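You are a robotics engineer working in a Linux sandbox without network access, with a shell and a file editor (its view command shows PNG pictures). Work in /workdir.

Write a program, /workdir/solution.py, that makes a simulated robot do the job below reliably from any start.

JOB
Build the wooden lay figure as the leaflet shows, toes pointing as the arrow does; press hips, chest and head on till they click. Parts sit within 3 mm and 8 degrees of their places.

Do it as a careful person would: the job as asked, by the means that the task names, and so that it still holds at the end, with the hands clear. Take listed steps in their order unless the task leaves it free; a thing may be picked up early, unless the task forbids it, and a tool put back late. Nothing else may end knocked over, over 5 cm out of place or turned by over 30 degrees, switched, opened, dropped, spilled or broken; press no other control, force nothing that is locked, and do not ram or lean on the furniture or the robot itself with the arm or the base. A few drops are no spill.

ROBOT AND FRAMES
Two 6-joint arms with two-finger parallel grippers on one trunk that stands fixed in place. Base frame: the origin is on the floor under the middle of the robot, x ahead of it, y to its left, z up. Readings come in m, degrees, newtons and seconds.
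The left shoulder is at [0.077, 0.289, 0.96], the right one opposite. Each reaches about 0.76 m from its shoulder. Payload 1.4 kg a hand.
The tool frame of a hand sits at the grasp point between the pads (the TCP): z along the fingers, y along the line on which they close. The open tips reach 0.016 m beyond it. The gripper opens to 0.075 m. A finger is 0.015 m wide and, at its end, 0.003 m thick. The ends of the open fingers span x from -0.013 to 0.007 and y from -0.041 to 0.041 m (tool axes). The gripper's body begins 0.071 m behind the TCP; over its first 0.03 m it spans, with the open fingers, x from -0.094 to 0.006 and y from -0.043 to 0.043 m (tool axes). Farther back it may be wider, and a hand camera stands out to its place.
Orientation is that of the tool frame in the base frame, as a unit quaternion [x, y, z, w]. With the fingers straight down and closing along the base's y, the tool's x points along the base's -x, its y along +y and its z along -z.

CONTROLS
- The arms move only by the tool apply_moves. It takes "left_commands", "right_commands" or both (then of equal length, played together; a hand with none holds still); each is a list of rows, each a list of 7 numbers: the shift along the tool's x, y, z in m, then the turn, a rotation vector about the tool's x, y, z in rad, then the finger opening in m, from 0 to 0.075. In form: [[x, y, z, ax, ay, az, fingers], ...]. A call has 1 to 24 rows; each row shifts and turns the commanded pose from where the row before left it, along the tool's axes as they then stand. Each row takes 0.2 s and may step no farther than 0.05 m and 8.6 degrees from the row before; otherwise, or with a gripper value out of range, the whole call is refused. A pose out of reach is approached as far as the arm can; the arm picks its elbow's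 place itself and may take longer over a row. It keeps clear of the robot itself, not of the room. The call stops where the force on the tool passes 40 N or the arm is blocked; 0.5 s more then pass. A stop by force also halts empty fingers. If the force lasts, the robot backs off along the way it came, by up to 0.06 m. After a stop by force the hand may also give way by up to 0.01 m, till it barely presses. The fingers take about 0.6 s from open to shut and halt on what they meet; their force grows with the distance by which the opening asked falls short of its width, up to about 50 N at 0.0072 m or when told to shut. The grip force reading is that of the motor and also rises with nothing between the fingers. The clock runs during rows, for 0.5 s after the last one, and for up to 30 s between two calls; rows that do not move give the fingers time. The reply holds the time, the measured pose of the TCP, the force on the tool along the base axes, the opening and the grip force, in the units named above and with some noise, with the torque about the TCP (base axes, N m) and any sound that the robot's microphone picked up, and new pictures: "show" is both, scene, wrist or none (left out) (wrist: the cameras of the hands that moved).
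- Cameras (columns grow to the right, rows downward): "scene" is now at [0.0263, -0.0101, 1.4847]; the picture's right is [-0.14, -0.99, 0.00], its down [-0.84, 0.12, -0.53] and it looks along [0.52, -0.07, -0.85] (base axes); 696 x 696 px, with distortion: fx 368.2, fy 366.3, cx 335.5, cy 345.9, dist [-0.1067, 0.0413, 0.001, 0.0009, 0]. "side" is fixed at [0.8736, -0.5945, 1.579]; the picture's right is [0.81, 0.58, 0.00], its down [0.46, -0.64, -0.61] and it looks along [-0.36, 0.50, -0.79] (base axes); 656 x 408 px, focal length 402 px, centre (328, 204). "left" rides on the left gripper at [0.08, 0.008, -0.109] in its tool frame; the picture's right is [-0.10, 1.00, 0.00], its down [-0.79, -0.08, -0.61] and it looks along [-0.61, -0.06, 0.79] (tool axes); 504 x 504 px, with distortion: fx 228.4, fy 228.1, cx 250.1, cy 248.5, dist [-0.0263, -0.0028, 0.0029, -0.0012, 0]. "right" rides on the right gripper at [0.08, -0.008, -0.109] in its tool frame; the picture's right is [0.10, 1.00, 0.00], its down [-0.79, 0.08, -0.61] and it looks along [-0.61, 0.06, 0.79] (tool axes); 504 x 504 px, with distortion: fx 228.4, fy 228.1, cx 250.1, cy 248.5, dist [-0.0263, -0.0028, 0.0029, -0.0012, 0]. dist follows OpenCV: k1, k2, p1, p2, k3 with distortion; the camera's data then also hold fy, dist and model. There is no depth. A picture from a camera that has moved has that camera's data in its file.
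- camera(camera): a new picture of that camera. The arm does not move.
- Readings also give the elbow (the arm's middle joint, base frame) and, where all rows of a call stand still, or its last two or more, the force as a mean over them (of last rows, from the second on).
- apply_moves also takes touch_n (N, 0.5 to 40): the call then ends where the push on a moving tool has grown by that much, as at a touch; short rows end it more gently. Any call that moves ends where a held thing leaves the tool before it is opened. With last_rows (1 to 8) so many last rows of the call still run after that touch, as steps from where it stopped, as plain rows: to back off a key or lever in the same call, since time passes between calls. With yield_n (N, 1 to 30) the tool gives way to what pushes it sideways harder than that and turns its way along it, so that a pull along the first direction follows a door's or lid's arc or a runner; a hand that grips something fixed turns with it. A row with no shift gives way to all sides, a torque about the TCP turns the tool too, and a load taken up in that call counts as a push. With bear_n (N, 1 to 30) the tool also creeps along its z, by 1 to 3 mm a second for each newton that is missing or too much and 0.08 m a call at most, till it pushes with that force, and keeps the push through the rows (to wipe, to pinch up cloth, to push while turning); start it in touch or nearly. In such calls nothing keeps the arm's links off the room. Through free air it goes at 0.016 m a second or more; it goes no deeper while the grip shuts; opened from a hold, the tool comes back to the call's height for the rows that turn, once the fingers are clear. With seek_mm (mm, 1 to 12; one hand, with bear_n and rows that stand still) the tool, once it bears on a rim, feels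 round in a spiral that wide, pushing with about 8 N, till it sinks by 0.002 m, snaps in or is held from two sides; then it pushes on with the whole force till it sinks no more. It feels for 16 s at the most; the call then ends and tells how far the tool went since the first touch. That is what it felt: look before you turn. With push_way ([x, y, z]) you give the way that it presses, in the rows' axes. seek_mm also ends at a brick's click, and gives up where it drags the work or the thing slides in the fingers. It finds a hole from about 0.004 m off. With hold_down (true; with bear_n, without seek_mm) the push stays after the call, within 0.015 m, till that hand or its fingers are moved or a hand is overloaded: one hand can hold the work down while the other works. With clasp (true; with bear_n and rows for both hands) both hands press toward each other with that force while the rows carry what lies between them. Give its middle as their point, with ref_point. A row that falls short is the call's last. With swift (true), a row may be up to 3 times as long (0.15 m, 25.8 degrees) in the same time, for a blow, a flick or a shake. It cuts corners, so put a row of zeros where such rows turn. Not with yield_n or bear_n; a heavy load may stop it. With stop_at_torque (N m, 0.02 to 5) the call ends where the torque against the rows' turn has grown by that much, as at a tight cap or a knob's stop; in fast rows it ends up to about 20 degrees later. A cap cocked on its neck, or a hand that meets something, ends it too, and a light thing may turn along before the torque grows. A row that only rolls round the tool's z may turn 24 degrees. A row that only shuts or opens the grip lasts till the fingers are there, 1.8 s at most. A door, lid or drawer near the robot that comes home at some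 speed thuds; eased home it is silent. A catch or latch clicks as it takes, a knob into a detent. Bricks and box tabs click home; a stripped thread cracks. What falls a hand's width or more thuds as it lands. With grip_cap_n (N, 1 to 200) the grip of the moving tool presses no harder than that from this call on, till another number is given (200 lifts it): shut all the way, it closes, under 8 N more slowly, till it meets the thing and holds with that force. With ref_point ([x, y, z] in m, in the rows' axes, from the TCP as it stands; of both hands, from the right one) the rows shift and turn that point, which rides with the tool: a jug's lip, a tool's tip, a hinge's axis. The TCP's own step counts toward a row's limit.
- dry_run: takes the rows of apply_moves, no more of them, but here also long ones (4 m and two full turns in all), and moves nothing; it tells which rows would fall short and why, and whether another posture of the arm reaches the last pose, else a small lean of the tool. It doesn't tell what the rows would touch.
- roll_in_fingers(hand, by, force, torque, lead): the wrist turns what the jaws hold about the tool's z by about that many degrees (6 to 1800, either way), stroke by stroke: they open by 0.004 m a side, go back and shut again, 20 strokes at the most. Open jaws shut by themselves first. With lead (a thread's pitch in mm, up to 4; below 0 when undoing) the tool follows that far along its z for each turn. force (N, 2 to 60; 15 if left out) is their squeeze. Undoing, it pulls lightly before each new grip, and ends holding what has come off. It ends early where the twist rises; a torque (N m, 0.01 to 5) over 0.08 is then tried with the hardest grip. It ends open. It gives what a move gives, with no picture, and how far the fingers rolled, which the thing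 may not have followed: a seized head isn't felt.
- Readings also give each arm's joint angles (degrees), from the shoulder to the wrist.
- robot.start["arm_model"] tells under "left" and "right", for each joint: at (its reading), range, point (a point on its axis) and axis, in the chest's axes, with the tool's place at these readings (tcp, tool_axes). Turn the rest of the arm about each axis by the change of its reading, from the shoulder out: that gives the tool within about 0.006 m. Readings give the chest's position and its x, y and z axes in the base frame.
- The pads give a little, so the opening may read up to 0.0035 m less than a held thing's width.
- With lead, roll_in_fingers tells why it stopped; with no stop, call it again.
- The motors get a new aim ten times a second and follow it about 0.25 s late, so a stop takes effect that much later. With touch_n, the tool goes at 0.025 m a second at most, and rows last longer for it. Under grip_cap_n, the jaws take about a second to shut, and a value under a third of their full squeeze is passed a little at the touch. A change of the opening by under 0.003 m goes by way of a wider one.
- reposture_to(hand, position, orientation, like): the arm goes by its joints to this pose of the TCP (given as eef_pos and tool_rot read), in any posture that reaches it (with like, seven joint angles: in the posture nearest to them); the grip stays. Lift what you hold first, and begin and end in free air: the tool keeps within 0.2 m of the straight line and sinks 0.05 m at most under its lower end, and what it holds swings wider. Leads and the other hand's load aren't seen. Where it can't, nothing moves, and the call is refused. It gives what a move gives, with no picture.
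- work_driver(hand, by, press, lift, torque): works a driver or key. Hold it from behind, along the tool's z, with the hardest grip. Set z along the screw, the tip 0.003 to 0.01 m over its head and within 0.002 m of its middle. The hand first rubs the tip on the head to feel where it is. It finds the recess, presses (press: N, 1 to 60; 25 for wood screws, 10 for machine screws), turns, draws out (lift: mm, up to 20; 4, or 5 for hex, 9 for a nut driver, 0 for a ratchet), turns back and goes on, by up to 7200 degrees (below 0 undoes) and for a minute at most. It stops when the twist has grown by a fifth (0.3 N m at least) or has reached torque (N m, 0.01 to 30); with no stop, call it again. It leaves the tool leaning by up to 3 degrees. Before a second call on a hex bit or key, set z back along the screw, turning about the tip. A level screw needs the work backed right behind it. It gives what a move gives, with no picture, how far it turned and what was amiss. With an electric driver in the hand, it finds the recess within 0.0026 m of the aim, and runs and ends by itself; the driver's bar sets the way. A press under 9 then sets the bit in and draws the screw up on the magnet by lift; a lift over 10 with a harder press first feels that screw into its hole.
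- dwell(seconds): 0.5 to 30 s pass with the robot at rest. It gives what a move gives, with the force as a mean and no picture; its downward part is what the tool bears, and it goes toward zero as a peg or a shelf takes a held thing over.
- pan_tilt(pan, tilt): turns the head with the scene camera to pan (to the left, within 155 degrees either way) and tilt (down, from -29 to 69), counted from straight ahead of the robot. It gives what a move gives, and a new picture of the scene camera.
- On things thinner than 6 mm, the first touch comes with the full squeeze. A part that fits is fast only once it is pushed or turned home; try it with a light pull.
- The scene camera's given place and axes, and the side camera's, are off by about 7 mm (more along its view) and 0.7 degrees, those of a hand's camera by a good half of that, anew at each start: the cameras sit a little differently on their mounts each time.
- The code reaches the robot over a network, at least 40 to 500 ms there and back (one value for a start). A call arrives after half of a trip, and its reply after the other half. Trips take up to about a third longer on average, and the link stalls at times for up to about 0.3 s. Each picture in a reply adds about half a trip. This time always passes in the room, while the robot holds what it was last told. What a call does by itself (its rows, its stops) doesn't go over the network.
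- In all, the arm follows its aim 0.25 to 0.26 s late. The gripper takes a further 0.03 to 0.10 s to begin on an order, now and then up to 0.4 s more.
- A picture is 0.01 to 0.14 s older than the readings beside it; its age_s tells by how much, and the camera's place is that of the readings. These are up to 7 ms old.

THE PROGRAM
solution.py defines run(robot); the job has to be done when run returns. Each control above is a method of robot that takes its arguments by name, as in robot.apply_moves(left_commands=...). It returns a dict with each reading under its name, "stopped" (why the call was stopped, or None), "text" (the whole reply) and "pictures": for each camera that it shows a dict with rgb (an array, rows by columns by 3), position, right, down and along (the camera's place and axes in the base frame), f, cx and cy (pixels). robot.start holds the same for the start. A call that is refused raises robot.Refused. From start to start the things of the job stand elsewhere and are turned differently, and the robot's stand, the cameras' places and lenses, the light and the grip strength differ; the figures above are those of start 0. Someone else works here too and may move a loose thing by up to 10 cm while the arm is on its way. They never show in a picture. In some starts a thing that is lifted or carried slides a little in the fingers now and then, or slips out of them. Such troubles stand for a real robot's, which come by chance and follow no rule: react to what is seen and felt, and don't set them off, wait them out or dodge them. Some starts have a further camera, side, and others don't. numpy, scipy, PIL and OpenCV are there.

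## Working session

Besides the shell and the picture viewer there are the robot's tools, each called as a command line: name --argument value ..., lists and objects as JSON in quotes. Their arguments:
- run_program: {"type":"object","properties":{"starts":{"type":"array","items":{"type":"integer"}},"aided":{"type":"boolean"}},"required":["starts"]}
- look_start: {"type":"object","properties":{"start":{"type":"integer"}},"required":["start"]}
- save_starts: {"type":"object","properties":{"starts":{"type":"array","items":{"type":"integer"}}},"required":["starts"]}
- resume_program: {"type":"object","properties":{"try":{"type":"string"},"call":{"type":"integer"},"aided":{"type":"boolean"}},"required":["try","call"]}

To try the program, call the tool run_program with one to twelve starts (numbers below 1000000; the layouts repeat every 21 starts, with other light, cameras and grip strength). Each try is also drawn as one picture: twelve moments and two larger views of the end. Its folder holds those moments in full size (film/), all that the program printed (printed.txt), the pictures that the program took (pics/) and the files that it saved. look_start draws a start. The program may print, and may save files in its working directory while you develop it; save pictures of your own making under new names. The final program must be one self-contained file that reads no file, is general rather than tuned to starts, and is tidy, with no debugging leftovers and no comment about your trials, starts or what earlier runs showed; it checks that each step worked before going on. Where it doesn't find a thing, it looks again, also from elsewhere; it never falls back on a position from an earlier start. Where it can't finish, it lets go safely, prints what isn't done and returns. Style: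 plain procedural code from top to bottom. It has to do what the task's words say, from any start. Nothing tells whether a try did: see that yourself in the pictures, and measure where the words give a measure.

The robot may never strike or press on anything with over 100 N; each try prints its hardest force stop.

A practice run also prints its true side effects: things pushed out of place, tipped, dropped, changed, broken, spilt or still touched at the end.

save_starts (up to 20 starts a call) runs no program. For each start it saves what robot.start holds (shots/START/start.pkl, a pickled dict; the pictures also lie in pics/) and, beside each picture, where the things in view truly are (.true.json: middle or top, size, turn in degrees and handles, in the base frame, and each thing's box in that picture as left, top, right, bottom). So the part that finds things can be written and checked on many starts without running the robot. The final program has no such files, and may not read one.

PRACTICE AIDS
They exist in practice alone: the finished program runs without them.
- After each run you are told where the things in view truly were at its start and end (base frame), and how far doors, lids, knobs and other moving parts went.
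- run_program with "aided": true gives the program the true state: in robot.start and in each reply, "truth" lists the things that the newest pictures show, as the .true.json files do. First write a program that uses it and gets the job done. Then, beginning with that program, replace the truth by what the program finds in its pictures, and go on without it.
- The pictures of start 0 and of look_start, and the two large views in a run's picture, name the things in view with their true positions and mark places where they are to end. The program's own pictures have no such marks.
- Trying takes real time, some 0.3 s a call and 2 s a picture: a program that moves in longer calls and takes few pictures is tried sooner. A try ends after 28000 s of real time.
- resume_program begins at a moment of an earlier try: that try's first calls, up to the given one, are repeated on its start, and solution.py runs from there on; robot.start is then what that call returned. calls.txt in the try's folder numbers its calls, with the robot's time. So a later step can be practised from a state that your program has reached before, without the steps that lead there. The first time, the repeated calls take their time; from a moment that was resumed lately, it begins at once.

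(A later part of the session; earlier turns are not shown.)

```bash
cd /workdir; cat src/10_head.py src/20_parts.py src/30_arm.py
```

```text
"""Builds the wooden lay figure on its stand.

One Kalman filter holds the errors of the arms and cameras and the pose of every part, and is fed with the
outlines of the parts in the pictures. One hand threads a part while the other hand's camera watches from the side.
Poses are 4x4 matrices in the base frame; lengths are in metres, angles in radians, unless a name says otherwise.
"""
import re
from functools import partial
from types import SimpleNamespace as Record

import cv2
import numpy as np
from scipy.ndimage import maximum_filter
from scipy.sparse.csgraph import dijkstra
from scipy.spatial import ConvexHull
from scipy.spatial.transform import Rotation

MM, DEG = 1e-3, np.pi / 180
X, Y, Z = 0, 1, 2
UP = np.array([0., 0., 1.])
HANDS = ('left', 'right')
OTHER = {'left': 'right', 'right': 'left'}
SIDE = {'left': 1, 'right': -1}
MAT_TOP, TABLE_TOP = .739, .730
MAT_SIZE = np.array([.55, .84])
SIX_SIDES = np.r_[np.eye(3), -np.eye(3)]
NOTHING = np.zeros((0, 4))
LIGHT, DARK, BARE, BLACK, GREY, SOMBRE = range(6)

world = Record()


class Setback(Exception):
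    """A step did not work; the caller looks at the scene again and goes on from what it finds."""


class NoWay(Setback):
    """An arm has no way to go where it should; nothing has moved."""


# ---------------------------------------------------------------------------------------------------- geometry

def norm(v):
    return np.sqrt(np.sum(np.square(v), axis=-1))


def unit(v):
    return v / (norm(v)[..., None] + 1e-12)


def grid(*axes):
    return np.stack(np.meshgrid(*axes, indexing='ij'), -1).reshape(-1, len(axes)).astype(float)


def shift(*v):
    v = np.asarray(v[0] if len(v) == 1 else v, float)
    T = np.tile(np.eye(4), v.shape[:-1] + (1, 1))
    T[..., :3, 3] = v
    return T


def turn(axis, angle):
    i, j = (axis + 1) % 3, (axis + 2) % 3
    T = np.tile(np.eye(4), np.shape(angle) + (1, 1))
    T[..., i, i] = T[..., j, j] = np.cos(angle)
    T[..., j, i] = np.sin(angle)
    T[..., i, j] = -T[..., j, i]
    return T


def nudged(T, step):
    """T shifted by step[:3] and turned about its own origin by the rotation vector step[3:]."""
    out = T.copy()
    out[:3, :3] = cv2.Rodrigues(np.array(step[3:], float))[0] @ T[:3, :3]
    out[:3, 3] += step[:3]
    return out


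def difference(A, B):
    """The step that nudges B into A."""
    return np.r_[A[:3, 3] - B[:3, 3], Rotation.from_matrix(A[:3, :3] @ B[:3, :3].T).as_rotvec()]


def inverse(T):
    out = np.zeros_like(T)
    out[..., :3, :3] = np.swapaxes(T[..., :3, :3], -1, -2)
    out[..., :3, 3:] = -out[..., :3, :3] @ T[..., :3, 3:]
    out[..., 3, 3] = 1
    return out


def apply(T, points):
    return points @ np.swapaxes(T[..., :3, :3], -1, -2) + (T[..., None, :3, 3] if np.ndim(points) > 1 else T[..., :3, 3])


def heading(v):
    return np.arctan2(v[..., Y], v[..., X])


def wrap(angle, period=2 * np.pi):
    return (angle + period / 2) % period - period / 2


def on_plane(x, y, yaw, z=MAT_TOP):
    return shift(np.stack(np.broadcast_arrays(x, y, z), -1)) @ turn(Z, yaw)


def facets(points, bevels):
    """Planes (outward normal, offset) of the convex hull, with further planes that touch it from the given sides."""
    return np.unique(np.round(np.r_[ConvexHull(points).equations, np.c_[bevels, -(points @ bevels.T).max(0)]], 5), axis=0)


def moved(T, spheres):
    centres = apply(T, spheres[:, :3])
    return np.concatenate([centres, np.broadcast_to(spheres[:, 3:], centres.shape[:-1] + (1,))], -1)


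def sphere_gap(a, b):
    return (norm(a[..., None, :3] - b[:, :3]) - a[..., 3:] - b[:, 3]).min((-1, -2), initial=1.)


def chain(a, b, radius, gap):
    """Spheres (x, y, z, radius) along a line."""
    n = int(norm(np.subtract(b, a)) / gap) + 2
    return np.c_[np.linspace(a, b, n), np.full(n, radius)]


# ---------------------------------------------------------------------------------------------------- the parts
# Each part's frame has its origin at the mouth of its bore and z along the bore. The figure faces -y.

def lathe(radii, heights, squash=1., sides=24):
    """Vertices of a turned piece. Millimetres in, metres out; a pair of heights is spread evenly."""
    z = np.linspace(*heights, len(radii)) if len(heights) == 2 else heights
    a = np.arange(sides) * 2 * np.pi / sides
    return np.array([(r * np.cos(t), r * np.sin(t) * squash, h) for r, h in zip(radii, z) for t in a]) * MM


def ball(centre, radius):
    a = np.linspace(.15, np.pi - .15, 11)
    return lathe(radius * np.sin(a), -radius * np.cos(a)) + centre


def spheres_in(points):
    """A few spheres that fill a convex piece to within 2 mm of its surface."""
    planes = facets(points, SIX_SIDES)
    step = max(1.5 * MM, np.ptp(points, axis=0).max() / 30)
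    cells = grid(*[(a + b) / 2 + step * np.arange(-n, n + 1) for a, b in zip(points.min(0), points.max(0))
                   for n in [int((b - a) / 2 / step)]])
    depth = -np.max([cells @ p[:3] + p[3] for p in planes], axis=0)
    inner = np.c_[cells, depth][depth > .55 * depth.max()]
    skin = np.r_[cells[(depth > 0) & (depth < step)], points[::3]]
    covers = np.array([norm(skin - s[:3]) < s[3] + 2 * MM for s in inner])
    chosen = []
    while covers.sum(1).max() > len(skin) / 300:
        chosen.append(covers.sum(1).argmax())
        covers = covers[:, ~covers[chosen[-1]]]
    return inner[chosen] + [0, 0, 0, .5 * MM]


def shape(pieces, ways, grips, leans=((X, 90),), rods=(), pins=(), flips=False, bored=True):
    """ways: how many turns about z look alike (0: any). grips: (point in mm, azimuths in degrees or None, width).
    leans: the ways it can lie other than upright (axis, degrees). flips: whether it is the same upside down.
    bored: whether its bore goes right through."""
    points = np.vstack([p for _, p in pieces])
    spheres = [spheres_in(p) for m, p in pieces if m != BARE]
    spheres += [chain(a, b, r, 2 * r) for a, b, r in list(rods) + list(pins)]
    return Record(pieces=pieces, ways=ways, grips=grips, leans=leans, rods=rods, flips=flips, bored=bored, points=points,
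                  spheres=np.vstack(spheres), height=points[:, Z].max(), middle=(points.min(0) + points.max(0)) / 2)


FOOT_SECTIONS = [(12, 3.5, 3.2, 7), (8, 6.4, 5.4, 12.5), (1, 7.3, 6.5, 13), (-6, 7.8, 6.2, 13), (-12, 8.1, 7, 10.8),
                 (-18, 8.3, 8.1, 7.8), (-24, 6.4, 5.6, 6.6), (-30, 3.6, 3.6, 4.8)]
FOOT = np.array([(s * w, y, z) for y, low, high, top in FOOT_SECTIONS for s in (-1, 1)
                 for w, z in ((low, 0), (low, top / 2), (high, top))]) * MM
ARROW = np.array([(-11.5, -36.5, 20), (11.5, -36.5, 20), (0, -52.5, 20)]) * MM
LEG_RODS = [shift(s * .018, 0, .020) for s in (-1, 1)]
ARM_RODS = [shift(s * .0329, 0, .043) @ turn(Y, s * 28 * DEG) for s in (-1, 1)]
LEG_ROD_LENGTH, ARM_ROD_LENGTH, ROD_RADIUS = .143, .097, .002
CROSSWISE = (0, 90, 180, 270)

SHAPES = {
    'stand': shape([(DARK, lathe([62, 62, 56.5], [5.5, 14.3, 20.2], sides=72)), (BARE, ARROW)], 1,
                   [((s * 18, 0, 148), None, 4) for s in (-1, 1)], (),
                   rods=[(T[:3, 3], apply(T, UP * LEG_ROD_LENGTH), ROD_RADIUS) for T in LEG_RODS], bored=False),
    'foot': shape([(LIGHT, FOOT)], 1, [((0, y, z), (90, 270), 16) for y, z in ((2, 7), (-6, 7), (-15, 5.5))]
                  + [((0, -9, 4), (0, 180), 42)], ((Y, 90), (Y, -90), (Y, 180))),
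    'shin': shape([(LIGHT, lathe([5.5, 6.1, 6.7, 7.2, 7.6, 8.05, 8.2, 7.8, 6.3], [0, 49.2]))], 0, [((0, 0, 33), None, 17)]),
    'knee': shape([(DARK, lathe([5.2, 6.6, 7.6, 8.1, 8.3, 8.1, 7.6, 6.6, 5.2], [0, 14]))], 0, [((0, 0, 7), None, 17)],
                  flips=True),
    'thigh': shape([(LIGHT, lathe([6.6, 7.6, 8.6, 9.4, 10, 10.5, 10.5, 9.9, 8.3], [0, 54.2]))], 0, [((0, 0, 36), None, 22)]),
    'hips': shape([(LIGHT, lathe([23.7, 26.8, 29.5, 29.8, 29.6, 28, 25, 21.8, 10.5], [0, 30], .55, 40))], 2,
                  [((0, 0, 45), CROSSWISE, 6), ((0, 0, 14), (0, 180), 33)], pins=[(UP * .03, UP * .054, .0035)], bored=False),
    'waist': shape([(DARK, lathe([8.7, 10.6, 11.8, 12.5, 12.8, 12.5, 11.8, 10.6, 8.7], [0, 13.7]))], 0,
                   [((0, 0, 7), None, 26)], ((X, 45), (X, 90)), flips=True),
    'chest': shape([(LIGHT, lathe([18.3, 21, 24.5, 27, 28.5, 28.8, 27.3, 14.3], [0, 7.7, 15.4, 23, 30.7, 38.4, 46, 53.3], .6, 40))]
                   + [(DARK, ball(T[:3, 3], 9.4)) for T in ARM_RODS], 2,
                   [((0, 0, 39), (0, 180), 34.5), ((0, 0, 60), None, 5)],
                   rods=[(apply(T, UP * .009), apply(T, UP * ARM_ROD_LENGTH), ROD_RADIUS) for T in ARM_RODS],
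                   pins=[(UP * .053, UP * .062, .0025)], bored=False),
    'head': shape([(LIGHT, lathe([6, 8.8, 10.8, 12.6, 13.6, 13.3, 11.3, 8.1, 4.2],
                                 [13, 14.5, 18, 23.3, 29.6, 35.8, 41.1, 44.7, 46])),
                   (DARK, lathe([7.5, 6.4], [0, 14]))], 0, [((0, 0, 31), None, 27)], bored=False),
    'upper arm': shape([(LIGHT, lathe([6.2, 7.2, 7.8, 7.85, 7.85, 7.65, 7.3, 6.8, 6.3], [0, 31.3])),
                        (DARK, lathe([4.9, 6.7, 7.1, 6.7, 5.2], [31.3, 42]))], 0,
                       [((0, 0, 18), None, 16), ((0, 0, 36.5), None, 14)]),
    'forearm': shape([(LIGHT, lathe([5.7, 6.6, 6.8, 6.7, 6.4, 6, 5.7, 5.2, 4.7], [0, 35.2]))], 0,
                     [((0, 0, 17), None, 13), ((0, 0, 29), None, 11)]),
    'hand': shape([(LIGHT, lathe([5.4, 6.5, 7.9, 8.5, 8.9, 8.6, 8.05, 6.7, 3.2], [0, 29.2], .75))], 2,
                  [((0, 0, 16), None, 16)], bored=False),
}
KIT = ['stand', 'hips', 'waist', 'chest', 'head'] + 2 * ['foot', 'shin', 'knee', 'thigh', 'upper arm', 'forearm', 'hand']


# ---------------------------------------------------------------------------------------------------- the arms

SHOULDER = {h: np.array([.06, .3 * SIDE[h], .96]) for h in HANDS}
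LINKS = [shift(0, 0, 0), shift(.02, 0, 0), shift(0, 0, .264), shift(-.06, 0, .2449), shift(0, 0, .074), shift(0, 0, 0)]
AXES = (Z, Y, Y, Y, X, Z)
TOOL = np.array([.0439, 0, .1663])
LOWEST, HIGHEST = np.array([-140, -85, 18, -88, -88, -118]) * DEG, np.array([140, 100, 170, 88, 88, 118]) * DEG
STIFFNESS = np.array([80., 80., 80., 10., 10., 10.])
LENS = {h: np.array([.08, .008 * SIDE[h], -.109]) for h in HANDS}
WIDEST = .075


def frames(hand, q):
    """Poses of the six joints and, last, of the tool."""
    T, out = shift(SHOULDER[hand]), []
    for j in range(6):
        T = T @ LINKS[j] @ turn(AXES[j], q[..., j])
        out.append(T)
    return np.stack(out + [T @ shift(TOOL)], -3)


def joint_twists(F):
    """For each joint, the velocity of the base frame's origin and the spin that it gives the tool."""
    spin = F[range(6), :3, AXES]
    return np.c_[np.cross(F[:6, :3, 3], spin), spin].T


def joints_for(hand, T):
    """Joint angles for tool poses; NaN where the arm is too short."""
    wrist = T[..., :3, 3] - T[..., :3, :3] @ TOOL - SHOULDER[hand]
    swing = heading(wrist)
    M = turn(Z, -swing) @ T
    pitch = wrap(np.arctan2(M[..., 0, 2], M[..., 2, 2]) - np.pi / 2) + np.pi / 2
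    upper, fore, bend = LINKS[2][Z, 3], norm(LINKS[3][:3, 3]), np.arctan2(-LINKS[3][X, 3], LINKS[3][Z, 3])
    r = norm(wrist[..., :2]) - LINKS[1][X, 3] - LINKS[4][Z, 3] * np.sin(pitch)
    z = wrist[..., Z] - LINKS[4][Z, 3] * np.cos(pitch)
    cosine = (r * r + z * z - upper ** 2 - fore ** 2) / (2 * upper * fore)
    elbow = np.arccos(np.where(abs(cosine) <= 1, cosine, np.nan))
    lift = np.arctan2(r, z) - np.arctan2(fore * np.sin(elbow), upper + fore * np.cos(elbow))
    return np.stack([swing, lift, elbow + bend, pitch - lift - elbow - bend, -np.arcsin(np.clip(M[..., 1, 2], -1, 1)),
                     np.arctan2(M[..., 1, 0], M[..., 1, 1])], -1)


def aimed(azimuth, tilt):
    """Tool orientation with the fingers tilted from straight down toward an azimuth, closing horizontally."""
    return turn(Z, azimuth) @ turn(Y, np.pi - tilt)


def slab(*sections, bevels=SIX_SIDES):
    """A convex piece from sections (z, x from, x to, y from, y to) in mm; returns its corners and planes."""
    corners = np.array([(x, y, z) for z, x0, x1, y0, y1 in sections for x in (x0, x1) for y in (y0, y1)]) * MM
    return corners, facets(corners, bevels)


FINGER = [slab((16, -5.5, 5.5, 0, 3), (2, -17, 6, 0, 5.5), bevels=unit(grid([-1, 0, 1], [-1, 0, 1], [.45, 1.3]))),
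          slab((2, -17, 6, 0, 5.5), (-42, -53, 6, 0, 24)),
          slab((-42, -53, 6, 0, 24), (-64, -76, 7, 0, 28), (-72, -90, 7, 0, 28))]
HAND_BODY = [slab((-66, -94, 7, -48, 48), (-102, -94, 7, -48, 48)), slab((-100, -76, -12, -32, 32), (-200, -76, -12, -32, 32))]
CAMERA = {h: [slab(*[(z, x0, x1, 8 * SIDE[h] - 14, 8 * SIDE[h] + 14) for z, x0, x1 in
                     ((-100, 84, 88), (-116, 64, 101), (-123, 66, 104), (-139, 80, 84))]),
              slab((-104, 0, 75, -10, 10), (-128, 0, 85, -10, 10))] for h in HANDS}


def hand_pieces(hand, opening, camera=True):
    """The convex pieces (corners, planes) of a gripper in its tool frame."""
    pieces = []
    for s in (-1, 1):
        for corners, planes in FINGER:
            planes = planes * [1, s, 1, 1]
            planes[:, 3] -= planes[:, Y] * s * opening / 2
            pieces.append((corners * [1, s, 1] + [0, s * opening / 2, 0], planes))
    return pieces + HAND_BODY + (CAMERA[hand] if camera else [])


ARM_PIECES = [(1, slab((-40, -42, 42, -50, 50), (300, -42, 42, -50, 50))),
              (2, slab((-40, -60, 40, -42, 42), (30, -100, 40, -42, 42), (280, -95, -25, -42, 42))),
              (3, slab((-35, -40, 50, -45, 45), (112, -40, 50, -45, 45)))]


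def arm_spheres(hand, F, opening):
    """An arm with the joint poses F as coarse spheres, from the fingers back to the shoulder."""
    side = [[(-.001, s * opening / 2, .008, .01), (-.009, s * (opening / 2 + .006), -.012, .017),
             (-.018, s * (opening / 2 + .01), -.04, .03), (-.016, s * .035, -.078, .035), (-.07, s * .035, -.078, .035)]
            for s in (-1, 1)]
    local = [(6, np.vstack(side)), (6, chain(LENS[hand] + [.007, 0, -.01], (0, 0, -.11), .022, .03)),
             (6, chain((-.044, 0, -.1), (-.044, 0, -.16), .04, .04)), (3, chain((0, 0, .074), (0, 0, 0), .055, .08)),
             (2, chain((-.06, 0, .245), (-.03, 0, .02), .055, .05)), (1, chain((0, 0, .264), (0, 0, 0), .06, .06))]
    return np.concatenate([moved(F[..., i, :, :], spheres) for i, spheres in local], -2)
```

```bash
cd /workdir; cat src/40_filter.py src/50_measure.py
```

```text
# ---------------------------------------------------------------------------------------------------- the estimate
# The state holds each arm's joint offsets, joint plays and tool error, each camera's mount, and a small step
# for each thing, counted in the axes of what carries it: the room, a hand or another thing.

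OFFSETS, PLAYS, TOOLS = {'left': 0, 'right': 24}, {'left': 6, 'right': 30}, {'left': 12, 'right': 36}
MOUNTS = {'left': 18, 'right': 42, 'scene': 48}
PLAY = np.array([.15, .15, .15, .25, .25, .25]) * DEG


def six(at):
    return slice(at, at + 6)


def spread(mm, degrees):
    return np.r_[np.ones(3) * mm * MM, np.ones(3) * degrees * DEG]


ARM_DOUBT = np.r_[np.array([1.2, 1.2, 1.2, 2.5, 2.5, 3]) * DEG, PLAY, spread(3, .3), spread(3.5, .5)]
ROBOT_DOUBT = np.r_[ARM_DOUBT, ARM_DOUBT, spread(7, .7)]


def start_estimate():
    world.x, world.P = np.zeros(len(ROBOT_DOUBT)), np.diag(ROBOT_DOUBT ** 2)
    world.things, world.mat = [new_thing(kind) for kind in KIT], new_thing('mat')
    world.stand = world.things[0]


def new_thing(kind):
    world.x, world.P = np.pad(world.x, (0, 6)), np.pad(world.P, (0, 6))
    return Record(kind=kind, shape=SHAPES.get(kind), at=len(world.x) - 6, parent=None, T=np.eye(4), state='lost',
                  doubted=False, failures=[], removals=0, step=None)


def true_joints(hand, joints=None):
    return (joints or world.joints)[hand] + world.x[six(OFFSETS[hand])] + world.x[six(PLAYS[hand])]


def tool_error(hand):
    return nudged(np.eye(4), world.x[six(TOOLS[hand])])


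def true_frames(hand, q):
    F = frames(hand, q)
    F[..., -1, :, :] = F[..., -1, :, :] @ tool_error(hand)
    return F


def solve(hand, T):
    """True joint angles that bring the true tool to these poses."""
    return joints_for(hand, T @ inverse(tool_error(hand)))


def pose(body, joints=None):
    """Pose of the room (None), a hand (its name), a thing or a seat."""
    if body is None:
        return np.eye(4)
    if isinstance(body, str):
        return true_frames(body, true_joints(body, joints))[-1]
    return pose(body.parent, joints) @ nudged(body.T, world.x[six(body.at)])


def carried(J, at, axes, origin):
    """Adds to a Jacobian the six states that shift and turn a body along given axes."""
    J[:, six(at)] = np.block([[axes, np.cross(origin, axes.T).T], [np.zeros((3, 3)), axes]])
    return J


def jacobian(body, joints):
    """How the body's twist depends on the state."""
    if body is None or isinstance(body, str):
        J = np.zeros((6, len(world.x)))
        if body:
            F = frames(body, true_joints(body, joints))
            J[:, six(OFFSETS[body])] = J[:, six(PLAYS[body])] = joint_twists(F)
            carried(J, TOOLS[body], F[-1, :3, :3], F[-1, :3, 3])
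        return J
    return carried(jacobian(body.parent, joints), body.at, pose(body.parent, joints)[:3, :3], pose(body, joints)[:3, 3])


def anchor(thing, state, parent, T, sigma, pivot=None):
    """Starts a thing's estimate afresh at the pose T."""
    thing.state, thing.parent, thing.T = state, parent, inverse(pose(parent)) @ T
    s = six(thing.at)
    world.x[s] = world.P[s] = world.P[:, s] = 0
    loosen(thing, sigma, pivot)


def loosen(thing, sigma, pivot=None):
    """The thing may have shifted, and turned about a pivot, in the frame of what carries it."""
    A = np.eye(6)
    if pivot is not None:
        A[:3, 3:] = np.cross(pivot - thing.T[:3, 3], np.eye(3)).T
    world.P[six(thing.at), six(thing.at)] += A * sigma ** 2 @ A.T


def age_play(hand, travel):
    """What is known of an arm's play fades as its joints travel."""
    keep = np.exp(-norm(travel) / (25 * DEG)) * (.7 + .3 * np.exp(-abs(travel) / DEG))
    s = six(PLAYS[hand])
    world.x[s] *= keep
    world.P[s] *= keep[:, None]
    world.P[:, s] *= keep
    world.P[s, s] += np.diag((1 - keep ** 2) * PLAY ** 2)


def present():
    """The things whose places are known."""
    return [t for t in world.things if (world.stand if t.state == 'mounted' else t).state != 'lost']


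def lost():
    return [t for t in world.things if t.state == 'lost']


def held(hand):
    return next((t for t in world.things if t.state == 'held' and t.parent == hand), None)


def present_spheres(ignore=()):
    return np.vstack([NOTHING] + [moved(pose(t), t.shape.spheres) for t in present() if not any(t is i for i in ignore)])


def place_camera(view):
    """Sets the view's camera pose, its Jacobian and the pieces that may hide things, from the state."""
    hand = view.camera if view.camera in HANDS else None
    carrier = pose(hand, view.joints)
    view.T = carrier @ nudged(world.mount[hand] if hand else view.given, world.x[six(MOUNTS[view.camera])])
    view.J = carried(jacobian(hand, view.joints), MOUNTS[view.camera], carrier[:3, :3], view.T[:3, 3])
    view.screens = [(np.eye(4), BEAM)] + [(pose(world.mat), LEAFLET)] * (world.mat.state != 'lost')
    for h in HANDS:
        F = true_frames(h, true_joints(h, view.joints))
        view.screens += [(F[-1], piece) for piece in hand_pieces(h, view.opening[h], h != hand)]
        view.screens += [(F[i], piece) for i, piece in ARM_PIECES if h != hand]


def fuse(views, sense, rounds):
    """Iterated Kalman update. sense(view, round) yields, piece by piece, what carries the piece, its points,
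    the picture directions in which they were measured, the offsets found, their weights and the piece's common error."""
    start, identity = world.x.copy(), np.eye(len(world.x))
    for k in range(rounds):
        H, g = np.zeros_like(world.P), np.zeros_like(world.x)
        for view in views:
            place_camera(view)
            for relative, points, normals, offsets, weights, common in sense(view, k):
                A = np.c_[pixel_rates(view, points, normals), offsets]
                B = np.c_[normals, np.ones(len(points))] * common
                AB = (A.T * weights) @ B
                M = (A.T * weights) @ A - AB @ np.linalg.solve((B.T * weights) @ B + np.eye(3), AB.T)
                H += relative.T @ M[:6, :6] @ relative
                g += relative.T @ M[:6, 6]
        gain = np.linalg.solve(identity + world.P @ H, world.P)
        world.x = start + gain @ (g + H @ (world.x - start))
    world.P = (gain + gain.T) / 2
    for view in views:
        place_camera(view)


# ---------------------------------------------------------------------------------------------------- pictures

LEAFLET = slab((0, 72, 260, -20, 412), (285, 170, 182, -20, 412))
FINGERTIP = np.array([(5.6, 0, 16), (5.6, 3, 16), (-5.3, 0, 16), (6, 0, 4), (6, 4.9, 4), (-9.3, 0, 12), (-16.5, 0, 4)]) * MM
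FINGER_SIDE = np.r_[FINGER[0][0], FINGER[1][0]]
EDGE_COLOURS = np.array([[1, 1, 0], [0, -2, .3], [-1, 1, 0]])
EDGE_SHRINK = .4


def camera_pose(picture):
    T = shift(picture['position'])
    T[:3, :3] = Rotation.from_matrix(np.array([picture['right'], picture['down'], picture['along']]).T).as_matrix()
    return T


def new_view(camera, picture):
    view = Record(camera=camera, rgb=np.ascontiguousarray(picture['rgb'], np.uint8), given=camera_pose(picture),
                  focal=np.array([picture['f'], picture.get('fy', picture['f'])]),
                  centre=np.array([picture['cx'], picture['cy']]), warp=np.array(picture.get('dist', np.zeros(5)), float),
                  joints=dict(world.joints), opening=dict(world.opening))
    place_camera(view)
    return view


def project(view, points):
    local = (points - view.T[:3, 3]) @ view.T[:3, :3]
    x, y = (local[:, :2] / np.maximum(local[:, 2:], 1e-3)).T
    k1, k2, p1, p2 = view.warp[:4]
    r2 = np.minimum(x * x + y * y, 3)
    g = 1 + k1 * r2 + k2 * r2 * r2
    bent = np.stack([x * g + 2 * p1 * x * y + p2 * (r2 + 2 * x * x), y * g + p1 * (r2 + 2 * y * y) + 2 * p2 * x * y], 1)
    return bent * view.focal + view.centre, local[:, 2]


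def to_level(view, pixels, z):
    """Where the rays of these pixels meet a level plane, at 2 m at the farthest."""
    K = np.array([[view.focal[0], 0, view.centre[0]], [0, view.focal[1], view.centre[1]], [0, 0, 1]])
    flat = cv2.undistortPoints(np.array(pixels, float).reshape(-1, 1, 2), K, view.warp)[:, 0]
    rays = unit(np.c_[flat, np.ones(len(flat))]) @ view.T[:3, :3].T
    drop = view.T[Z, 3] - z
    return view.T[:3, 3] + rays * (drop / np.maximum(-rays[:, Z], drop / 2))[:, None]


def pixel_rates(view, points, normals):
    """Pixels that each point travels along its normal for a twist of its body against the camera."""
    local = (points - view.T[:3, 3]) @ view.T[:3, :3]
    n = normals * view.focal / local[:, 2:]
    rate = np.c_[n, -(n * local[:, :2]).sum(1) / local[:, 2]] @ view.T[:3, :3].T
    return np.c_[rate, np.cross(points, rate)]


def sample(image, pixels):
    flat = pixels.reshape(-1, 2).astype(np.float32)
    rows = np.pad(flat, ((0, 1024 - len(flat) % 1024), (0, 0))).reshape(-1, 1024, 2)
    values = cv2.remap(image, rows, None, cv2.INTER_LINEAR, borderMode=cv2.BORDER_REPLICATE)
    return values.reshape(-1, *image.shape[2:])[:len(flat)].reshape(pixels.shape[:-1] + image.shape[2:]).astype(np.float32)


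def in_picture(view, pixels, border=4):
    return ((pixels > border) & (pixels < np.array(view.rgb.shape[1::-1]) - 1 - border)).all(-1)


def screened(eye, points, screens, margin):
    """Which points lie behind one of the convex pieces, seen from the eye."""
    out = np.zeros(len(points), bool)
    rays = (points - eye).T.astype(np.float32)
    for T, (_, planes) in screens:
        normals = planes[:, :3] @ T[:3, :3].T
        start = (normals @ (eye - T[:3, 3]) + planes[:, 3] - margin).astype(np.float32)
        rate = normals.astype(np.float32) @ rays
        facing = start > 0
        if facing.any():
            enter = (start[facing, None] / np.maximum(-rate[facing], 1e-9)).max(0)
            out |= (enter < 1) & (start[~facing, None] + np.minimum(enter, 1) * rate[~facing] <= 0).all(0)
    return out


def visible(view, points, margin=1.5 * MM):
    pixels, depth = project(view, points)
    ok = in_picture(view, pixels) & (depth > .02)
    ok[ok] = ~screened(view.T[:3, 3], points[ok], view.screens, margin)
    return ok


def mat_colours(view):
    points = apply(pose(world.mat), grid(np.arange(-.24, .05, .008), np.arange(-.38, .38, .008), [0]))
    return sample(view.rgb, project(view, points[visible(view, points, .01)])[0]) + 3


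def balance(views):
    """Takes each camera's colour cast from the grey mat."""
    for camera in {v.camera for v in views}:
        colours = np.vstack([mat_colours(v) for v in views if v.camera == camera])
        if len(colours) > 100:
            world.tint[camera] = np.median(colours[:, 1:2] / colours, axis=0)


def tones(view, blur=.7):
    """Logarithms of the red, green and blue of a picture, without its colour cast."""
    return np.log(cv2.GaussianBlur((view.rgb + np.float32(3)) * world.tint[view.camera].astype(np.float32), (0, 0), blur))


def classify(view):
    """Gives the view maps of how much each pixel looks like each of the materials."""
    r, g, b = cv2.split(tones(view))
    red, green, blue = cv2.split(cv2.GaussianBlur(view.rgb + np.float32(3), (0, 0), .7))
    overexposed = np.clip((np.minimum(g - b, np.log(green / blue)) - .07) / .12, 0, 1) * np.clip((red - 222) / 15, 0, 1)
    wood = np.maximum(np.clip((r - b - .14) / .22, 0, 1) * np.clip((r - g) / .06, 0, 1), overexposed)
    dark = np.clip((r - 2 * g + b + .1) / .11, 0, 1)
    grey = np.median(np.r_[np.log(mat_colours(view)[:, 1]), g[::50, ::50].ravel()])
    black = np.clip((np.float32(grey) - g - .15) / .35, 0, 1)
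    maps = [wood * (1 - dark / 2), wood * (1 + dark) / 2, 1 - wood, black, np.clip((r - g + .14) / .09, 0, 1)]
    view.material = (255 * np.array(maps + [np.maximum(wood * dark, black)])).astype(np.uint8)
    return view


def outline(view, points):
    """Evenly spaced points on the outline of a convex piece, or None if it is not in the picture."""
    pixels, depth = project(view, points)
    if depth.min() < .015 or not in_picture(view, pixels).any():
        return None
    a = cv2.convexHull(pixels.astype(np.float32), returnPoints=False)[:, 0]
    b = np.roll(a, -1)
    sides = pixels[b] - pixels[a]
    lengths = norm(sides) + 1e-9
    normals = sides[:, ::-1] * [1, -1] / lengths[:, None]
    ends = np.cumsum(lengths)
    count = int(np.clip(ends[-1] / 2.5, 10, 70))
    along = (np.arange(count) + .5) * ends[-1] / count
    k = np.searchsorted(ends, along)
    part = (ends[k] - along) / lengths[k]
    part = (part / depth[a[k]] / (part / depth[a[k]] + (1 - part) / depth[b[k]]))[:, None]
    rim = points[a[k]] * part + points[b[k]] * (1 - part)
    return Record(points=rim, pixels=project(view, rim)[0], normals=normals[k], hull=pixels[a],
                  lines=np.c_[normals, -(normals * pixels[a]).sum(1)])


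def beyond(piece, pixels):
    """How many pixels outside an outline these pixels lie."""
    return (pixels @ piece.lines[:, :2].T + piece.lines[:, 2]).max(1)


def find_edges(view, pixels, normals, reach, material):
    """Offsets along the normals at which the material ends, and which of them are plain to see."""
    t = np.arange(-2 * int(reach + 3.5), 2 * int(reach + 3.5) + 1) / 2
    spots = pixels[:, None] + normals[:, None] * t[:, None]
    colour = sample(view.rgb, spots) * world.tint[view.camera] @ EDGE_COLOURS
    made = sample(view.material[material], spots) / 255
    inside, outside = (made[:, :-12] + made[:, 2:-10]) / 2, (made[:, 10:-2] + made[:, 12:]) / 2
    contrast = (colour[:, 1:-11] + colour[:, 3:-9] - colour[:, 9:-3] - colour[:, 11:-1]) / 2
    slope = np.maximum(((colour[:, 5:-7] - colour[:, 7:-5]) * contrast).sum(2), 0)
    score = slope ** .35 * inside * np.maximum(inside - outside + .08, 0) * (1 - .4 * (t[6:-6] / (reach + 1)) ** 2)
    row, k = np.arange(len(pixels)), score.argmax(1)
    near = k[:, None] + np.arange(2, 11)
    step = colour[row[:, None], near - 1] - colour[row[:, None], near + 1]
    weight = np.maximum((step * contrast[row, k][:, None]).sum(2), 0) ** 2
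    stark = norm(contrast[row, k]) > .4 * np.maximum(norm(colour[row, k + 2]), norm(colour[row, k + 10]))
    plain = (inside[row, k] > .5) & ((inside[row, k] - outside[row, k] > .2) | stark) & (norm(contrast[row, k]) > 8)
    return (weight * t[near]).sum(1) / (weight.sum(1) + 1e-6) + EDGE_SHRINK, plain


def find_rod(view, pixels, normals, half_width, reach):
    """Offsets of the straight ridge that a rod makes near these pixels."""
    wing = int(round(2 * half_width + 3))
    n = int(2 * reach)
    t = np.arange(-n - wing, n + wing + 1) / 2
    spots = pixels[:, None, None] + normals[:, None, None] * t[:, None, None] \
        + (normals[:, ::-1] * [1, -1])[:, None, None] * np.arange(-3, 4, 1.5)[:, None]
    across = np.lib.stride_tricks.sliding_window_view(sample(view.rgb, spots).mean(2), 2 * wing + 1, axis=1)
    left, right = across[..., :1], across[..., -1:]
    core = max(wing - 4, 1)
    score = norm(np.moveaxis(across[..., wing - core:wing + core + 1] - (left + right) / 2, 2, 3)).mean(2) \
        - .6 * norm((left - right)[..., 0])
    row = np.arange(len(pixels))
    ends = grid(np.arange(2 * n + 1), np.arange(2 * n + 1))
    lines = np.round(np.linspace(ends[:, 0], ends[:, 1], len(pixels), axis=1)).astype(int)
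    k = lines[(np.clip(score, 0, 40)[row, lines].mean(1) * (1 - .3 * (norm(ends - n) / (n + 1)) ** 2)).argmax()]
    ground = left + (right - left) * np.linspace(0, 1, 2 * wing + 1)
    weight = norm(np.swapaxes((across - ground)[row, k], 1, 2))
    weight = np.minimum(weight, .7 * weight.max(1, keepdims=True)) ** 2
    return (k - n) / 2 + weight @ np.arange(-wing, wing + 1) / 2 / (weight.sum(1) + 1e-6), score[row, k] > 9


def features(view):
    """The outlines and rods that the view should show, each with the points that nothing hides."""
    found = []
    for thing in present():
        T = pose(thing, view.joints)
        for material, points in thing.shape.pieces:
            piece = outline(view, apply(T, points))
            if piece:
                piece.thing, piece.solid = thing, material != BARE
                piece.material = SOMBRE if material == DARK and thing.state == 'held' and thing.kind != 'stand' else material
                piece.ceiling = T[Z, 3] + thing.shape.height - MM if thing.kind == 'stand' else np.inf
                found.append(piece)
        for a, b, radius in thing.shape.rods:
            ends, depth = project(view, apply(T, np.array([a, b])))
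            count = int(min(norm(ends[1] - ends[0]) / 8, 20))
            if count > 1 and depth.min() > .02:
                points = apply(T, np.linspace(a, b, 2 * count + 1)[1::2])
                pixels = project(view, points)[0]
                found.append(Record(thing=thing, material=None, solid=False, points=points, pixels=pixels,
                                    normals=unit(np.gradient(pixels, axis=0))[:, ::-1] * [1, -1],
                                    half_width=radius * view.focal[0] / depth.mean()))
    if not found:
        return []
    points, pixels = np.vstack([f.points for f in found]), np.vstack([f.pixels for f in found])
    owner = np.repeat(np.arange(len(found)), [len(f.points) for f in found])
    clear, faint = visible(view, points), np.zeros(len(points), bool)
    for i, piece in enumerate(found):
        if piece.solid:
            near = clear & (owner != i) & ((pixels > piece.hull.min(0) - 3) & (pixels < piece.hull.max(0) + 3)).all(1)
            near[near] = beyond(piece, pixels[near]) < 2.5
            clear[near], faint[near] = points[near, Z] > piece.ceiling, True
        elif piece.material is None:
            near = clear & (owner != i) & np.array([f.material is None for f in found])[owner]
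            across = ((pixels[near, None] - piece.pixels) * piece.normals).sum(2)
            clear[near] = ~((abs(across) < 2 * piece.half_width + 3) & (norm(pixels[near, None] - piece.pixels) < 12)).any(1)
    for i, f in enumerate(found):
        f.points, f.pixels, f.normals, f.faint = (a[clear[owner == i]] for a in (f.points, f.pixels, f.normals, faint[owner == i]))
    return [f for f in found if len(f.points) > 2]


def fingertips(view):
    """The outlines of the camera's own fingertips if they are empty, and of the other hand's if they hold something."""
    found = []
    for hand in [h for h in HANDS if view.camera in HANDS and (h == view.camera) != bool(held(h))]:
        thing, tool = held(hand), pose(hand, view.joints)
        corners, root = (FINGER_SIDE, -.02) if thing else (FINGERTIP, .005)
        tips = [outline(view, apply(tool, (corners + [0, view.opening[hand] / 2, 0]) * [1, s, 1])) for s in (-1, 1)]
        load = thing and outline(view, apply(pose(thing, view.joints), thing.shape.points))
        for tip, twin in zip(tips, tips[::-1]) if all(tips) else ():
            keep = (apply(inverse(tool), tip.points)[:, Z] > root) & (beyond(twin, tip.pixels) > 0)
            keep &= (beyond(load, tip.pixels) > 2.5) & visible(view, tip.points, -.003) if load else True
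            found.append(Record(thing=hand, material=BLACK, points=tip.points[keep], pixels=tip.pixels[keep],
                                normals=tip.normals[keep]))
    return [f for f in found if len(f.points) > 2]


def mat_edges(view):
    """The back and side edges of the mat as the view should show them."""
    found = []
    for axis, s in (X, 1), (Y, 1), (Y, -1):
        T = pose(world.mat) @ turn(Z, heading(s * np.eye(2)[axis])) @ shift(MAT_SIZE[axis] / 2, 0, 0)
        side_shows = apply(inverse(T), view.T[:3, 3])[X] > 0
        points = apply(T, grid([0], np.linspace(-.48, .48, 40) * MAT_SIZE[1 - axis], [side_shows * (TABLE_TOP - MAT_TOP)]))
        points = points[visible(view, points, .01)]
        if len(points) > 4:
            pixels = project(view, points)[0]
            normals = unit(project(view, points + T[:3, Y] * MM)[0] - pixels)[:, ::-1] * [1, -1]
            normals *= np.sign(((project(view, points + T[:3, X] * MM)[0] - pixels) * normals).sum(1, keepdims=True))
            found.append(Record(thing=world.mat, material=GREY, points=points, pixels=pixels, normals=normals))
    return found


def fit_outlines(views, sources=(features, fingertips), rounds=5):
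    """Updates the estimate from the views, and notes in each how much of every thing it showed and how well it fitted."""
    def sense(view, k):
        view.shown, view.fitted = np.zeros((2, len(world.x)))
        for f in [f for source in sources for f in source(view)]:
            relative = jacobian(f.thing, view.joints) - view.J
            rates = pixel_rates(view, f.points, f.normals) @ relative
            doubt = np.sqrt(((rates @ world.P) * rates).sum(1).mean())
            reach = max(2., min(2.5 * doubt, max(14, .4 * np.ptp(f.pixels, axis=0).max())) * .6 ** k)
            if f.material is None:
                if reach > 4:
                    continue
                offsets, plain = find_rod(view, f.pixels, f.normals, f.half_width, reach)
            else:
                offsets, plain = find_edges(view, f.pixels, f.normals, reach, f.material)
            if f.material in (LIGHT, DARK, SOMBRE):
                view.shown[f.thing.at] += (plain | ~f.faint).sum()
                view.fitted[f.thing.at] += (plain & (abs(offsets) < 1.2)).sum()
            if plain.sum() > max(2, .25 * len(plain)):
                weights = plain / (1 + (3 * offsets / reach) ** 2) / (.2 * reach) ** 2 / np.sqrt(max(1, plain.sum() / 6))
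                yield relative, f.points, f.normals, offsets, weights, np.array([.2, .2, .3 * (f.material is not None)])
    fuse(views, sense, rounds)


def support(thing, views):
    """How many outline points of the thing the views showed, and the share of them that fitted."""
    shown = sum(v.shown[thing.at] for v in views)
    return shown, sum(v.fitted[thing.at] for v in views) / max(shown, 1)
```

```bash
cd /workdir; cat src/60_space.py src/65_motion.py
```

```text
# ---------------------------------------------------------------------------------------------------- free space

PEGS = np.array([(x, y, 3, 3) for x, y in [(-95, 340), (-175, 340), (-95, 210), (-175, 210), (-167, -332)]
                 + [(-67, -140 - 50 * i) for i in range(6)]]) * MM
LEAFLET_RIM = np.vstack([chain(LEAFLET[0][a], LEAFLET[0][b], .006, .012) for a, b in ((0, 4), (4, 5), (5, 1))])
BEAM, POST = slab((740, -200, 165, -415, 415), (905, -200, 165, -415, 415)), slab((900, -60, 60, -60, 60), (1550, -60, 60, -60, 60))
BEAM_RIM = chain((.157, -.22, .897), (.157, .22, .897), .011, .015)
ARM_GAP, TRAVEL_GAP, LEAST_GAP = .025, .02, .003
HOME = {h: joints_for(h, shift(SHOULDER[h]) @ turn(Z, SIDE[h] * 35 * DEG) @ shift(.25, 0, .14) @ aimed(0, 45 * DEG)) for h in HANDS}


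def room_spheres(ignore=()):
    return np.vstack([present_spheres(ignore), BEAM_RIM, moved(pose(world.mat), np.r_[PEGS, LEAFLET_RIM])])


def arm_at(hand, q, opening):
    """An arm at one or more postures, as spheres that include the gap that the other arm has to keep."""
    return arm_spheres(hand, true_frames(hand, q), opening).reshape(-1, 4) + [0, 0, 0, ARM_GAP]


def strain(hand, q):
    """A cost that grows near the joints' limits and is infinite beyond them."""
    q = q - world.x[six(OFFSETS[hand])]
    spare = np.nan_to_num(np.minimum(q - LOWEST, HIGHEST - q), nan=-1)
    cost = np.exp(-spare / (np.array([8, 8, 14, 6, 10, 10]) * DEG)).sum(-1) * 2 + .25 * (q[..., 4] ** 2 + .3 * q[..., 5] ** 2)
    return np.where((spare > 0).all(-1), cost, np.inf)


def outside(piece, points):
    planes = piece[1].astype(np.float32)
    return (planes[:, :3] @ points.reshape(-1, 3).T.astype(np.float32) + planes[:, 3:]).max(0).reshape(points.shape[:-1])


def table_gap(points):
    """How far points lie from the leaflet and the robot's beam, and above the table and any lost thing that may stand on it."""
    unseen = max([0] + [t.shape.spheres[:, Z].max() for t in lost()])
    return np.min([points[..., Z] - level(points) - unseen, outside(BEAM, points),
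                   outside(LEAFLET, apply(inverse(pose(world.mat)), points))], axis=0)


def clearance(hand, q, opening, spheres, load=NOTHING):
    """For each posture, the smallest gap of the arm and its load to the room and to the spheres."""
    if len(q) > 300:
        return np.concatenate([clearance(hand, some, opening, spheres, load) for some in np.array_split(q, 2)])
    F = true_frames(hand, q)
    cargo = moved(F[:, -1], load)
    coarse = np.concatenate([arm_spheres(hand, F, opening)[:, :-8], cargo], 1)
    gap = (norm(coarse[..., :3] - SHOULDER[hand]) - coarse[..., 3]).min(1) - .08
    for piece, leeway in (POST, 0), (BEAM, .015):
        gap = np.minimum(gap, (outside(piece, coarse[..., :3]) - coarse[..., 3]).min(1) + leeway)
    gap = np.minimum(gap, (table_gap(cargo[..., :3]) - cargo[..., 3]).min(1, initial=.05))
    for link, pieces in [(6, hand_pieces(hand, opening))] + [(i, [piece]) for i, piece in ARM_PIECES]:
        corners = np.vstack([c for c, _ in pieces])
        allowance = np.where((link == 6) & (corners[:, Z] > 0), 3.5 * MM, -4 * MM) + (link == 1)
        gap = np.minimum(gap, (table_gap(apply(F[:, link], corners)) + allowance).min(1))
        corners = np.r_[corners, load[:, :3]] if link == 6 else corners
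        middle, half = (corners.max(0) + corners.min(0)) / 2, np.ptp(corners, axis=0) / 2
        centres = apply(F[:, link], middle)
        squares = np.square(centres).sum(1)[:, None] - 2 * centres @ spheres[:, :3].T + np.square(spheres[:, :3]).sum(1)
        n, m = np.nonzero(squares < np.square(norm(half) + spheres[:, 3] + .03))
        local = np.einsum('ni,nij->nj', spheres[m, :3] - F[n, link, :3, 3], F[n, link, :3, :3])
        near = (abs(local - middle) - half).max(1, initial=-1) < spheres[m, 3] + .04
        n, local, radii = n[near], local[near], spheres[m[near], 3]
        gaps = [(planes[:, :3] @ local.T + planes[:, 3:]).max(0) for _, planes in pieces]
        gaps += [norm(local - s[:3]) - s[3] for s in load if link == 6]
        np.minimum.at(gap, n, np.min(gaps, axis=0) - radii)
    return gap


def sweep_length(a, b):
    """Roughly how far the farthest part of an arm travels between postures."""
    return norm((a - b) * [.55, .55, .45, .25, .19, .13])


def by_ways(hand, ends, count):
    """Postures that a way between two others may pass through: some regular ones and so many at random."""
    tools = true_frames(hand, ends)[:, -1]
    inward = unit((SHOULDER[hand] - tools[:, :3, 3]) * [1, 1, 0])
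    poses = [shift(UP * up + inward * back) @ tools @ shift(0, 0, -out)
             for up, back, out in grid([0, .05, .12, .2], [0, .1], [0, .06])[1:]]
    poses += [shift(SHOULDER[hand]) @ turn(Z, swing * DEG) @ shift(r, 0, z) @ aimed(0, 45 * DEG)[None]
              for swing, r, z in grid(np.arange(-60, 61, 20), [.26, .38], [-.03, .08, .2])]
    steps = (world.random.normal(size=(count, 6)) + np.r_[UP, 0, 0, 0]) * spread(90, 20) * np.linspace(.2, 1, count)[:, None]
    poses += [[nudged(tool, step) for tool in tools] for step in steps]
    vias = np.vstack([solve(hand, np.vstack(poses)), HOME[hand]])
    return vias[np.isfinite(strain(hand, vias))]


def route(hand, goal, opening):
    """Postures by which the arm reaches the goal, as clear of everything as may be."""
    thing, other = held(hand), OTHER[hand]
    load = moved(inverse(pose(hand)) @ pose(thing), thing.shape.spheres) if thing else NOTHING
    spheres = np.vstack([room_spheres([thing]), arm_at(other, true_joints(other), world.opening[other])])
    ends = np.array([true_joints(hand), goal])
    end_gaps = clearance(hand, ends, opening, spheres, load)
    for gap, growth, count in (TRAVEL_GAP, .2, 0), (.015, .1, 25), (.01, .03, 60), (.006, 0, 90):
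        vias = by_ways(hand, ends, count)
        nodes = np.r_[ends, vias[clearance(hand, vias, opening, spheres, load) > gap / 2]]
        off_mat = ~on_mat(true_frames(hand, nodes)[:, -1, :3, 3]) * (.3 if thing else 0)
        lengths = sweep_length(nodes[:, None], nodes) + .05 + off_mat + off_mat[:, None]
        checked = set()
        for _ in range(250):
            total, before = dijkstra(lengths, indices=0, return_predecessors=True)
            if not np.isfinite(total[1]):
                break
            path = [1]
            while path[0]:
                path.insert(0, before[path[0]])
            for a, b in [edge for edge in zip(path, path[1:]) if edge not in checked]:
                q = np.linspace(nodes[a], nodes[b], int(sweep_length(nodes[a], nodes[b]) / .012) + 2)
                wanted = np.minimum((end_gaps + growth * sweep_length(q[:, None], ends)).min(1) - 2 * MM, gap)
                if (clearance(hand, q, opening, spheres, load) < wanted).any():
                    lengths[a, b] = lengths[b, a] = np.inf
                    break
                checked.add((a, b))
            else:
                return nodes[path[1:]]
    raise NoWay(f'the {hand} arm has no free way')


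# ---------------------------------------------------------------------------------------------------- moving

USUAL_SAG = np.array([0, .2, .1, 0, 0, 0]) * DEG
MOST_LAG = 9.7 * DEG


def read_pose(reply, hand):
    T = shift(reply[hand + '_eef_pos'])
    T[:3, :3] = Rotation.from_quat(reply[hand + '_tool_rot']).as_matrix()
    return T


def note(reply):
    """Takes a reply's readings into the estimate."""
    for hand in HANDS:
        q = joints_for(hand, read_pose(reply, hand))
        if not np.isfinite(q).all():
            a, s = np.array(reply[hand + '_joint angles']), -SIDE[hand]
            q = np.array([s * a[0], a[1], a[3], a[4], s * (a[5] - 90), s * a[6]]) * DEG
        travelled = q - world.joints.get(hand, q)
        age_play(hand, travelled)
        world.sag[hand] = USUAL_SAG + (world.sag[hand] - USUAL_SAG) * np.exp(-norm(travelled) / (40 * DEG))
        world.joints[hand], world.opening[hand] = q, reply[hand + '_opening']
    world.sounds += re.findall('snap|click|pop', str(reply.get('heard')))
    world.reply = reply
    return reply


def take_command(hand):
    """Makes the pose at which the tool stands its commanded pose."""
    reply = world.reply
    world.aim[hand], world.sent[hand] = world.joints[hand], read_pose(reply, hand)
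    try:
        note(world.robot.reposture_to(hand=hand, position=reply[hand + '_eef_pos'], orientation=reply[hand + '_tool_rot'],
                                      like=reply[hand + '_joint angles']))
    except world.robot.Refused:
        pass


def command(hand, q, push=None):
    """What to ask of the soft joints for the true posture q, with the tool pushing with the given force."""
    F = frames(hand, q)
    twists = joint_twists(F)
    push = world.push[hand] if push is None else push
    give = (push @ twists[:3] + np.cross(F[-1, :3, 3], push) @ twists[3:]) / STIFFNESS
    give /= max(1, abs(give).max() / MOST_LAG)
    return q - world.x[six(OFFSETS[hand])] - world.x[six(PLAYS[hand])] - world.sag[hand] + give


def rows_to(hand, tools):
    """Rows that lead the commanded pose through these poses; the robot counts in steps of 0.1 mm."""
    rows = []
    for tool in tools:
        step = np.round(difference(inverse(world.sent[hand]) @ tool, np.eye(4)), 4)
        world.sent[hand] = world.sent[hand] @ nudged(np.eye(4), step)
        rows.append([*step.tolist(), world.grip[hand]])
    return rows


def mount(thing, step, height=0.):
    anchor(thing, 'mounted', step, pose(step) @ shift(UP * height), spread([.3, .3, 1], [.7, .7, 4 * (thing.shape.ways > 0)]))
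    step.thing, step.good, thing.step = thing, False, None


def note_fall(thing):
    """A thing has left the fingers: it is taken to be on its rod or on the table below, till a look tells."""
    world.push[thing.parent], thing.doubted = np.zeros(3), True
    if thing.step:
        mount(thing, thing.step)
    else:
        set_loose(thing, shift(UP * (MAT_TOP - pose(thing)[Z, 3])) @ pose(thing), 5, 5)


def send(rows, **options):
    """Plays rows for one or both hands. After a stop, their commands start anew from where they stand."""
    reply = note(world.robot.apply_moves(**{hand + '_commands': rows[hand] for hand in rows}, **options))
    trouble = reply['stopped']
    for hand in HANDS:
        thing = held(hand)
        if reply['stopped'] and hand in rows:
            world.aim[hand], world.sent[hand] = world.joints[hand], read_pose(reply, hand)
        if thing and not world.grip[hand] and (world.opening[hand] < max(thing.width - .008, .001) or 'left the tool' in str(trouble)):
            note_fall(thing)
            trouble = f'the {thing.kind} slipped out of the fingers'
    if trouble:
        raise Setback(trouble)
    return reply


def play(hand, commands, opening=None, **options):
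    """Leads the arm's command through these joint angles, each taking one row or as many as it needs."""
    if not np.isfinite(commands).all():
        raise NoWay(f'the {hand} arm cannot reach')
    world.grip[hand] = world.grip[hand] if opening is None else float(np.clip(opening, 0, WIDEST))
    path = [world.aim[hand]]
    for q in commands:
        tools = frames(hand, np.linspace(path[-1], q, 9))[:, -1]
        steps = np.array([difference(a, b) for a, b in zip(tools[1:], tools)])
        count = int(8 * max(norm(steps[:, :3]).max() / .045, norm(steps[:, 3:]).max() / (8 * DEG))) + 1
        path += list(np.linspace(path[-1], q, count + 1)[1:])
    tools = frames(hand, np.array(path[1:]))[:, -1]
    for i in range(0, len(tools), 24):
        send({hand: rows_to(hand, tools[i:i + 24])}, **options)
    world.aim[hand] = path[-1]


def set_fingers(hand, opening, **options):
    play(hand, [world.aim[hand]], opening, **options)


def travel(hand, goal, opening=None):
    """Takes the arm to a posture by a free way."""
    if opening and clearance(hand, true_joints(hand)[None], opening, room_spheres())[0] < 2 * LEAST_GAP:
        opening = None
    way = route(hand, goal, opening or world.opening[hand])
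    play(hand, [world.aim[hand]] + [command(hand, q) for q in np.repeat(way, 2, axis=0)[:-1]], opening)
    if norm(difference(pose(hand), true_frames(hand, goal)[-1]) / spread(25, 10)) > 1:
        world.aim[hand] = world.joints[hand]
        raise Setback(f'the {hand} arm did not arrive')


def glide(hand, tool, learn=0., push=None, pace=1.):
    """Moves the tool straight to a pose, so smoothly that the joints trail their commands evenly.
    The share learn of what they trail by is asked for on top from then on. Returns how far off the tool ends."""
    goal = solve(hand, tool)
    if not np.isfinite(goal).all():
        raise NoWay(f'the {hand} arm cannot reach')
    start, end = frames(hand, np.array([world.aim[hand], command(hand, goal, push)]))[:, -1]
    change = difference(end, start)
    t = np.linspace(0, 1, int(2 * np.sqrt(max(norm(change[:3]), .1 * norm(change[3:])) / MM) / pace) + 4)[1:]
    play(hand, joints_for(hand, np.array([nudged(start, change * s) for s in t * t * (3 - 2 * t)])))
    world.sag[hand] = np.clip(world.sag[hand] + learn * (true_joints(hand) - goal), -3 * DEG, 3 * DEG)
    return (inverse(tool) @ pose(hand))[:3, 3]


def relax(hand):
    """Takes away whatever the tool pushes with."""
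    world.push[hand] = np.zeros(3)
    glide(hand, pose(hand), pace=1.5)


def back(tool, distance):
    """A tool pose drawn back along its fingers."""
    return tool @ shift(0, 0, -distance)


def go_home(*hands):
    """Takes the arms out of the way; the other arm goes first if it bars the way."""
    for hand in hands:
        if sweep_length(true_joints(hand), HOME[hand]) > .04:
            try:
                travel(hand, HOME[hand], None if held(hand) else WIDEST)
            except NoWay:
                for mover in OTHER[hand], hand:
                    travel(mover, HOME[mover], None if held(mover) else WIDEST)


def look(*cameras):
    """New views from the scene camera or from the given hands, with the arms at rest."""
    rows = {h: [[0.] * 6 + [world.grip[h]]] for h in HANDS if h in cameras or 'scene' in cameras}
    reply = send(rows, show='scene' if 'scene' in cameras else 'wrist')
    return [classify(new_view(camera, reply['pictures'][camera])) for camera in cameras]


def behind(eye, points, spheres):
    """Whether any of the spheres stands between the eye and one of the points."""
    rays, offsets = unit(points - eye), spheres[:, :3] - eye
    along = np.clip(rays @ offsets.T, 0, norm(points - eye)[:, None] - .01)
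    return (norm(offsets - along[..., None] * rays[:, None]) < spheres[:, 3]).any()


def viewpoint(hand, probes, preference, spheres, screens=(), hiders=NOTHING):
    """The posture that shows the probes to the hand's camera; preference(directions, distances) is a further cost."""
    target, screens = probes.mean(0), [(pose(world.mat), LEAFLET), *screens]
    swing, tilt, below, distance = grid(np.arange(-90, 91, 15) * DEG, np.arange(-15, 76, 10) * DEG,
                                        np.array([8, 20, 30]) * DEG, [.14, .18, .22, .28, .35, .45]).T
    tools = aimed(heading(target - SHOULDER[hand]) + swing, tilt)
    directions = (tools @ turn(Y, -below))[:, :3, Z]
    eyes = target - directions * distance[:, None]
    q = solve(hand, shift(eyes) @ tools @ shift(-LENS[hand]))
    cost = strain(hand, q) + preference(directions, distance) + (30 * DEG - below)
    order = np.argsort(cost)[:np.isfinite(cost).sum()]
    for some in np.array_split(order, len(order) // 60 + 1):
        for i in some[clearance(hand, q[some], WIDEST, spheres) > TRAVEL_GAP] if len(some) else ():
            if not screened(eyes[i], probes, screens, .004).any() and not behind(eyes[i], probes, hiders):
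                return q[i]
    raise NoWay(f'the {hand} hand has no place to look from')
```

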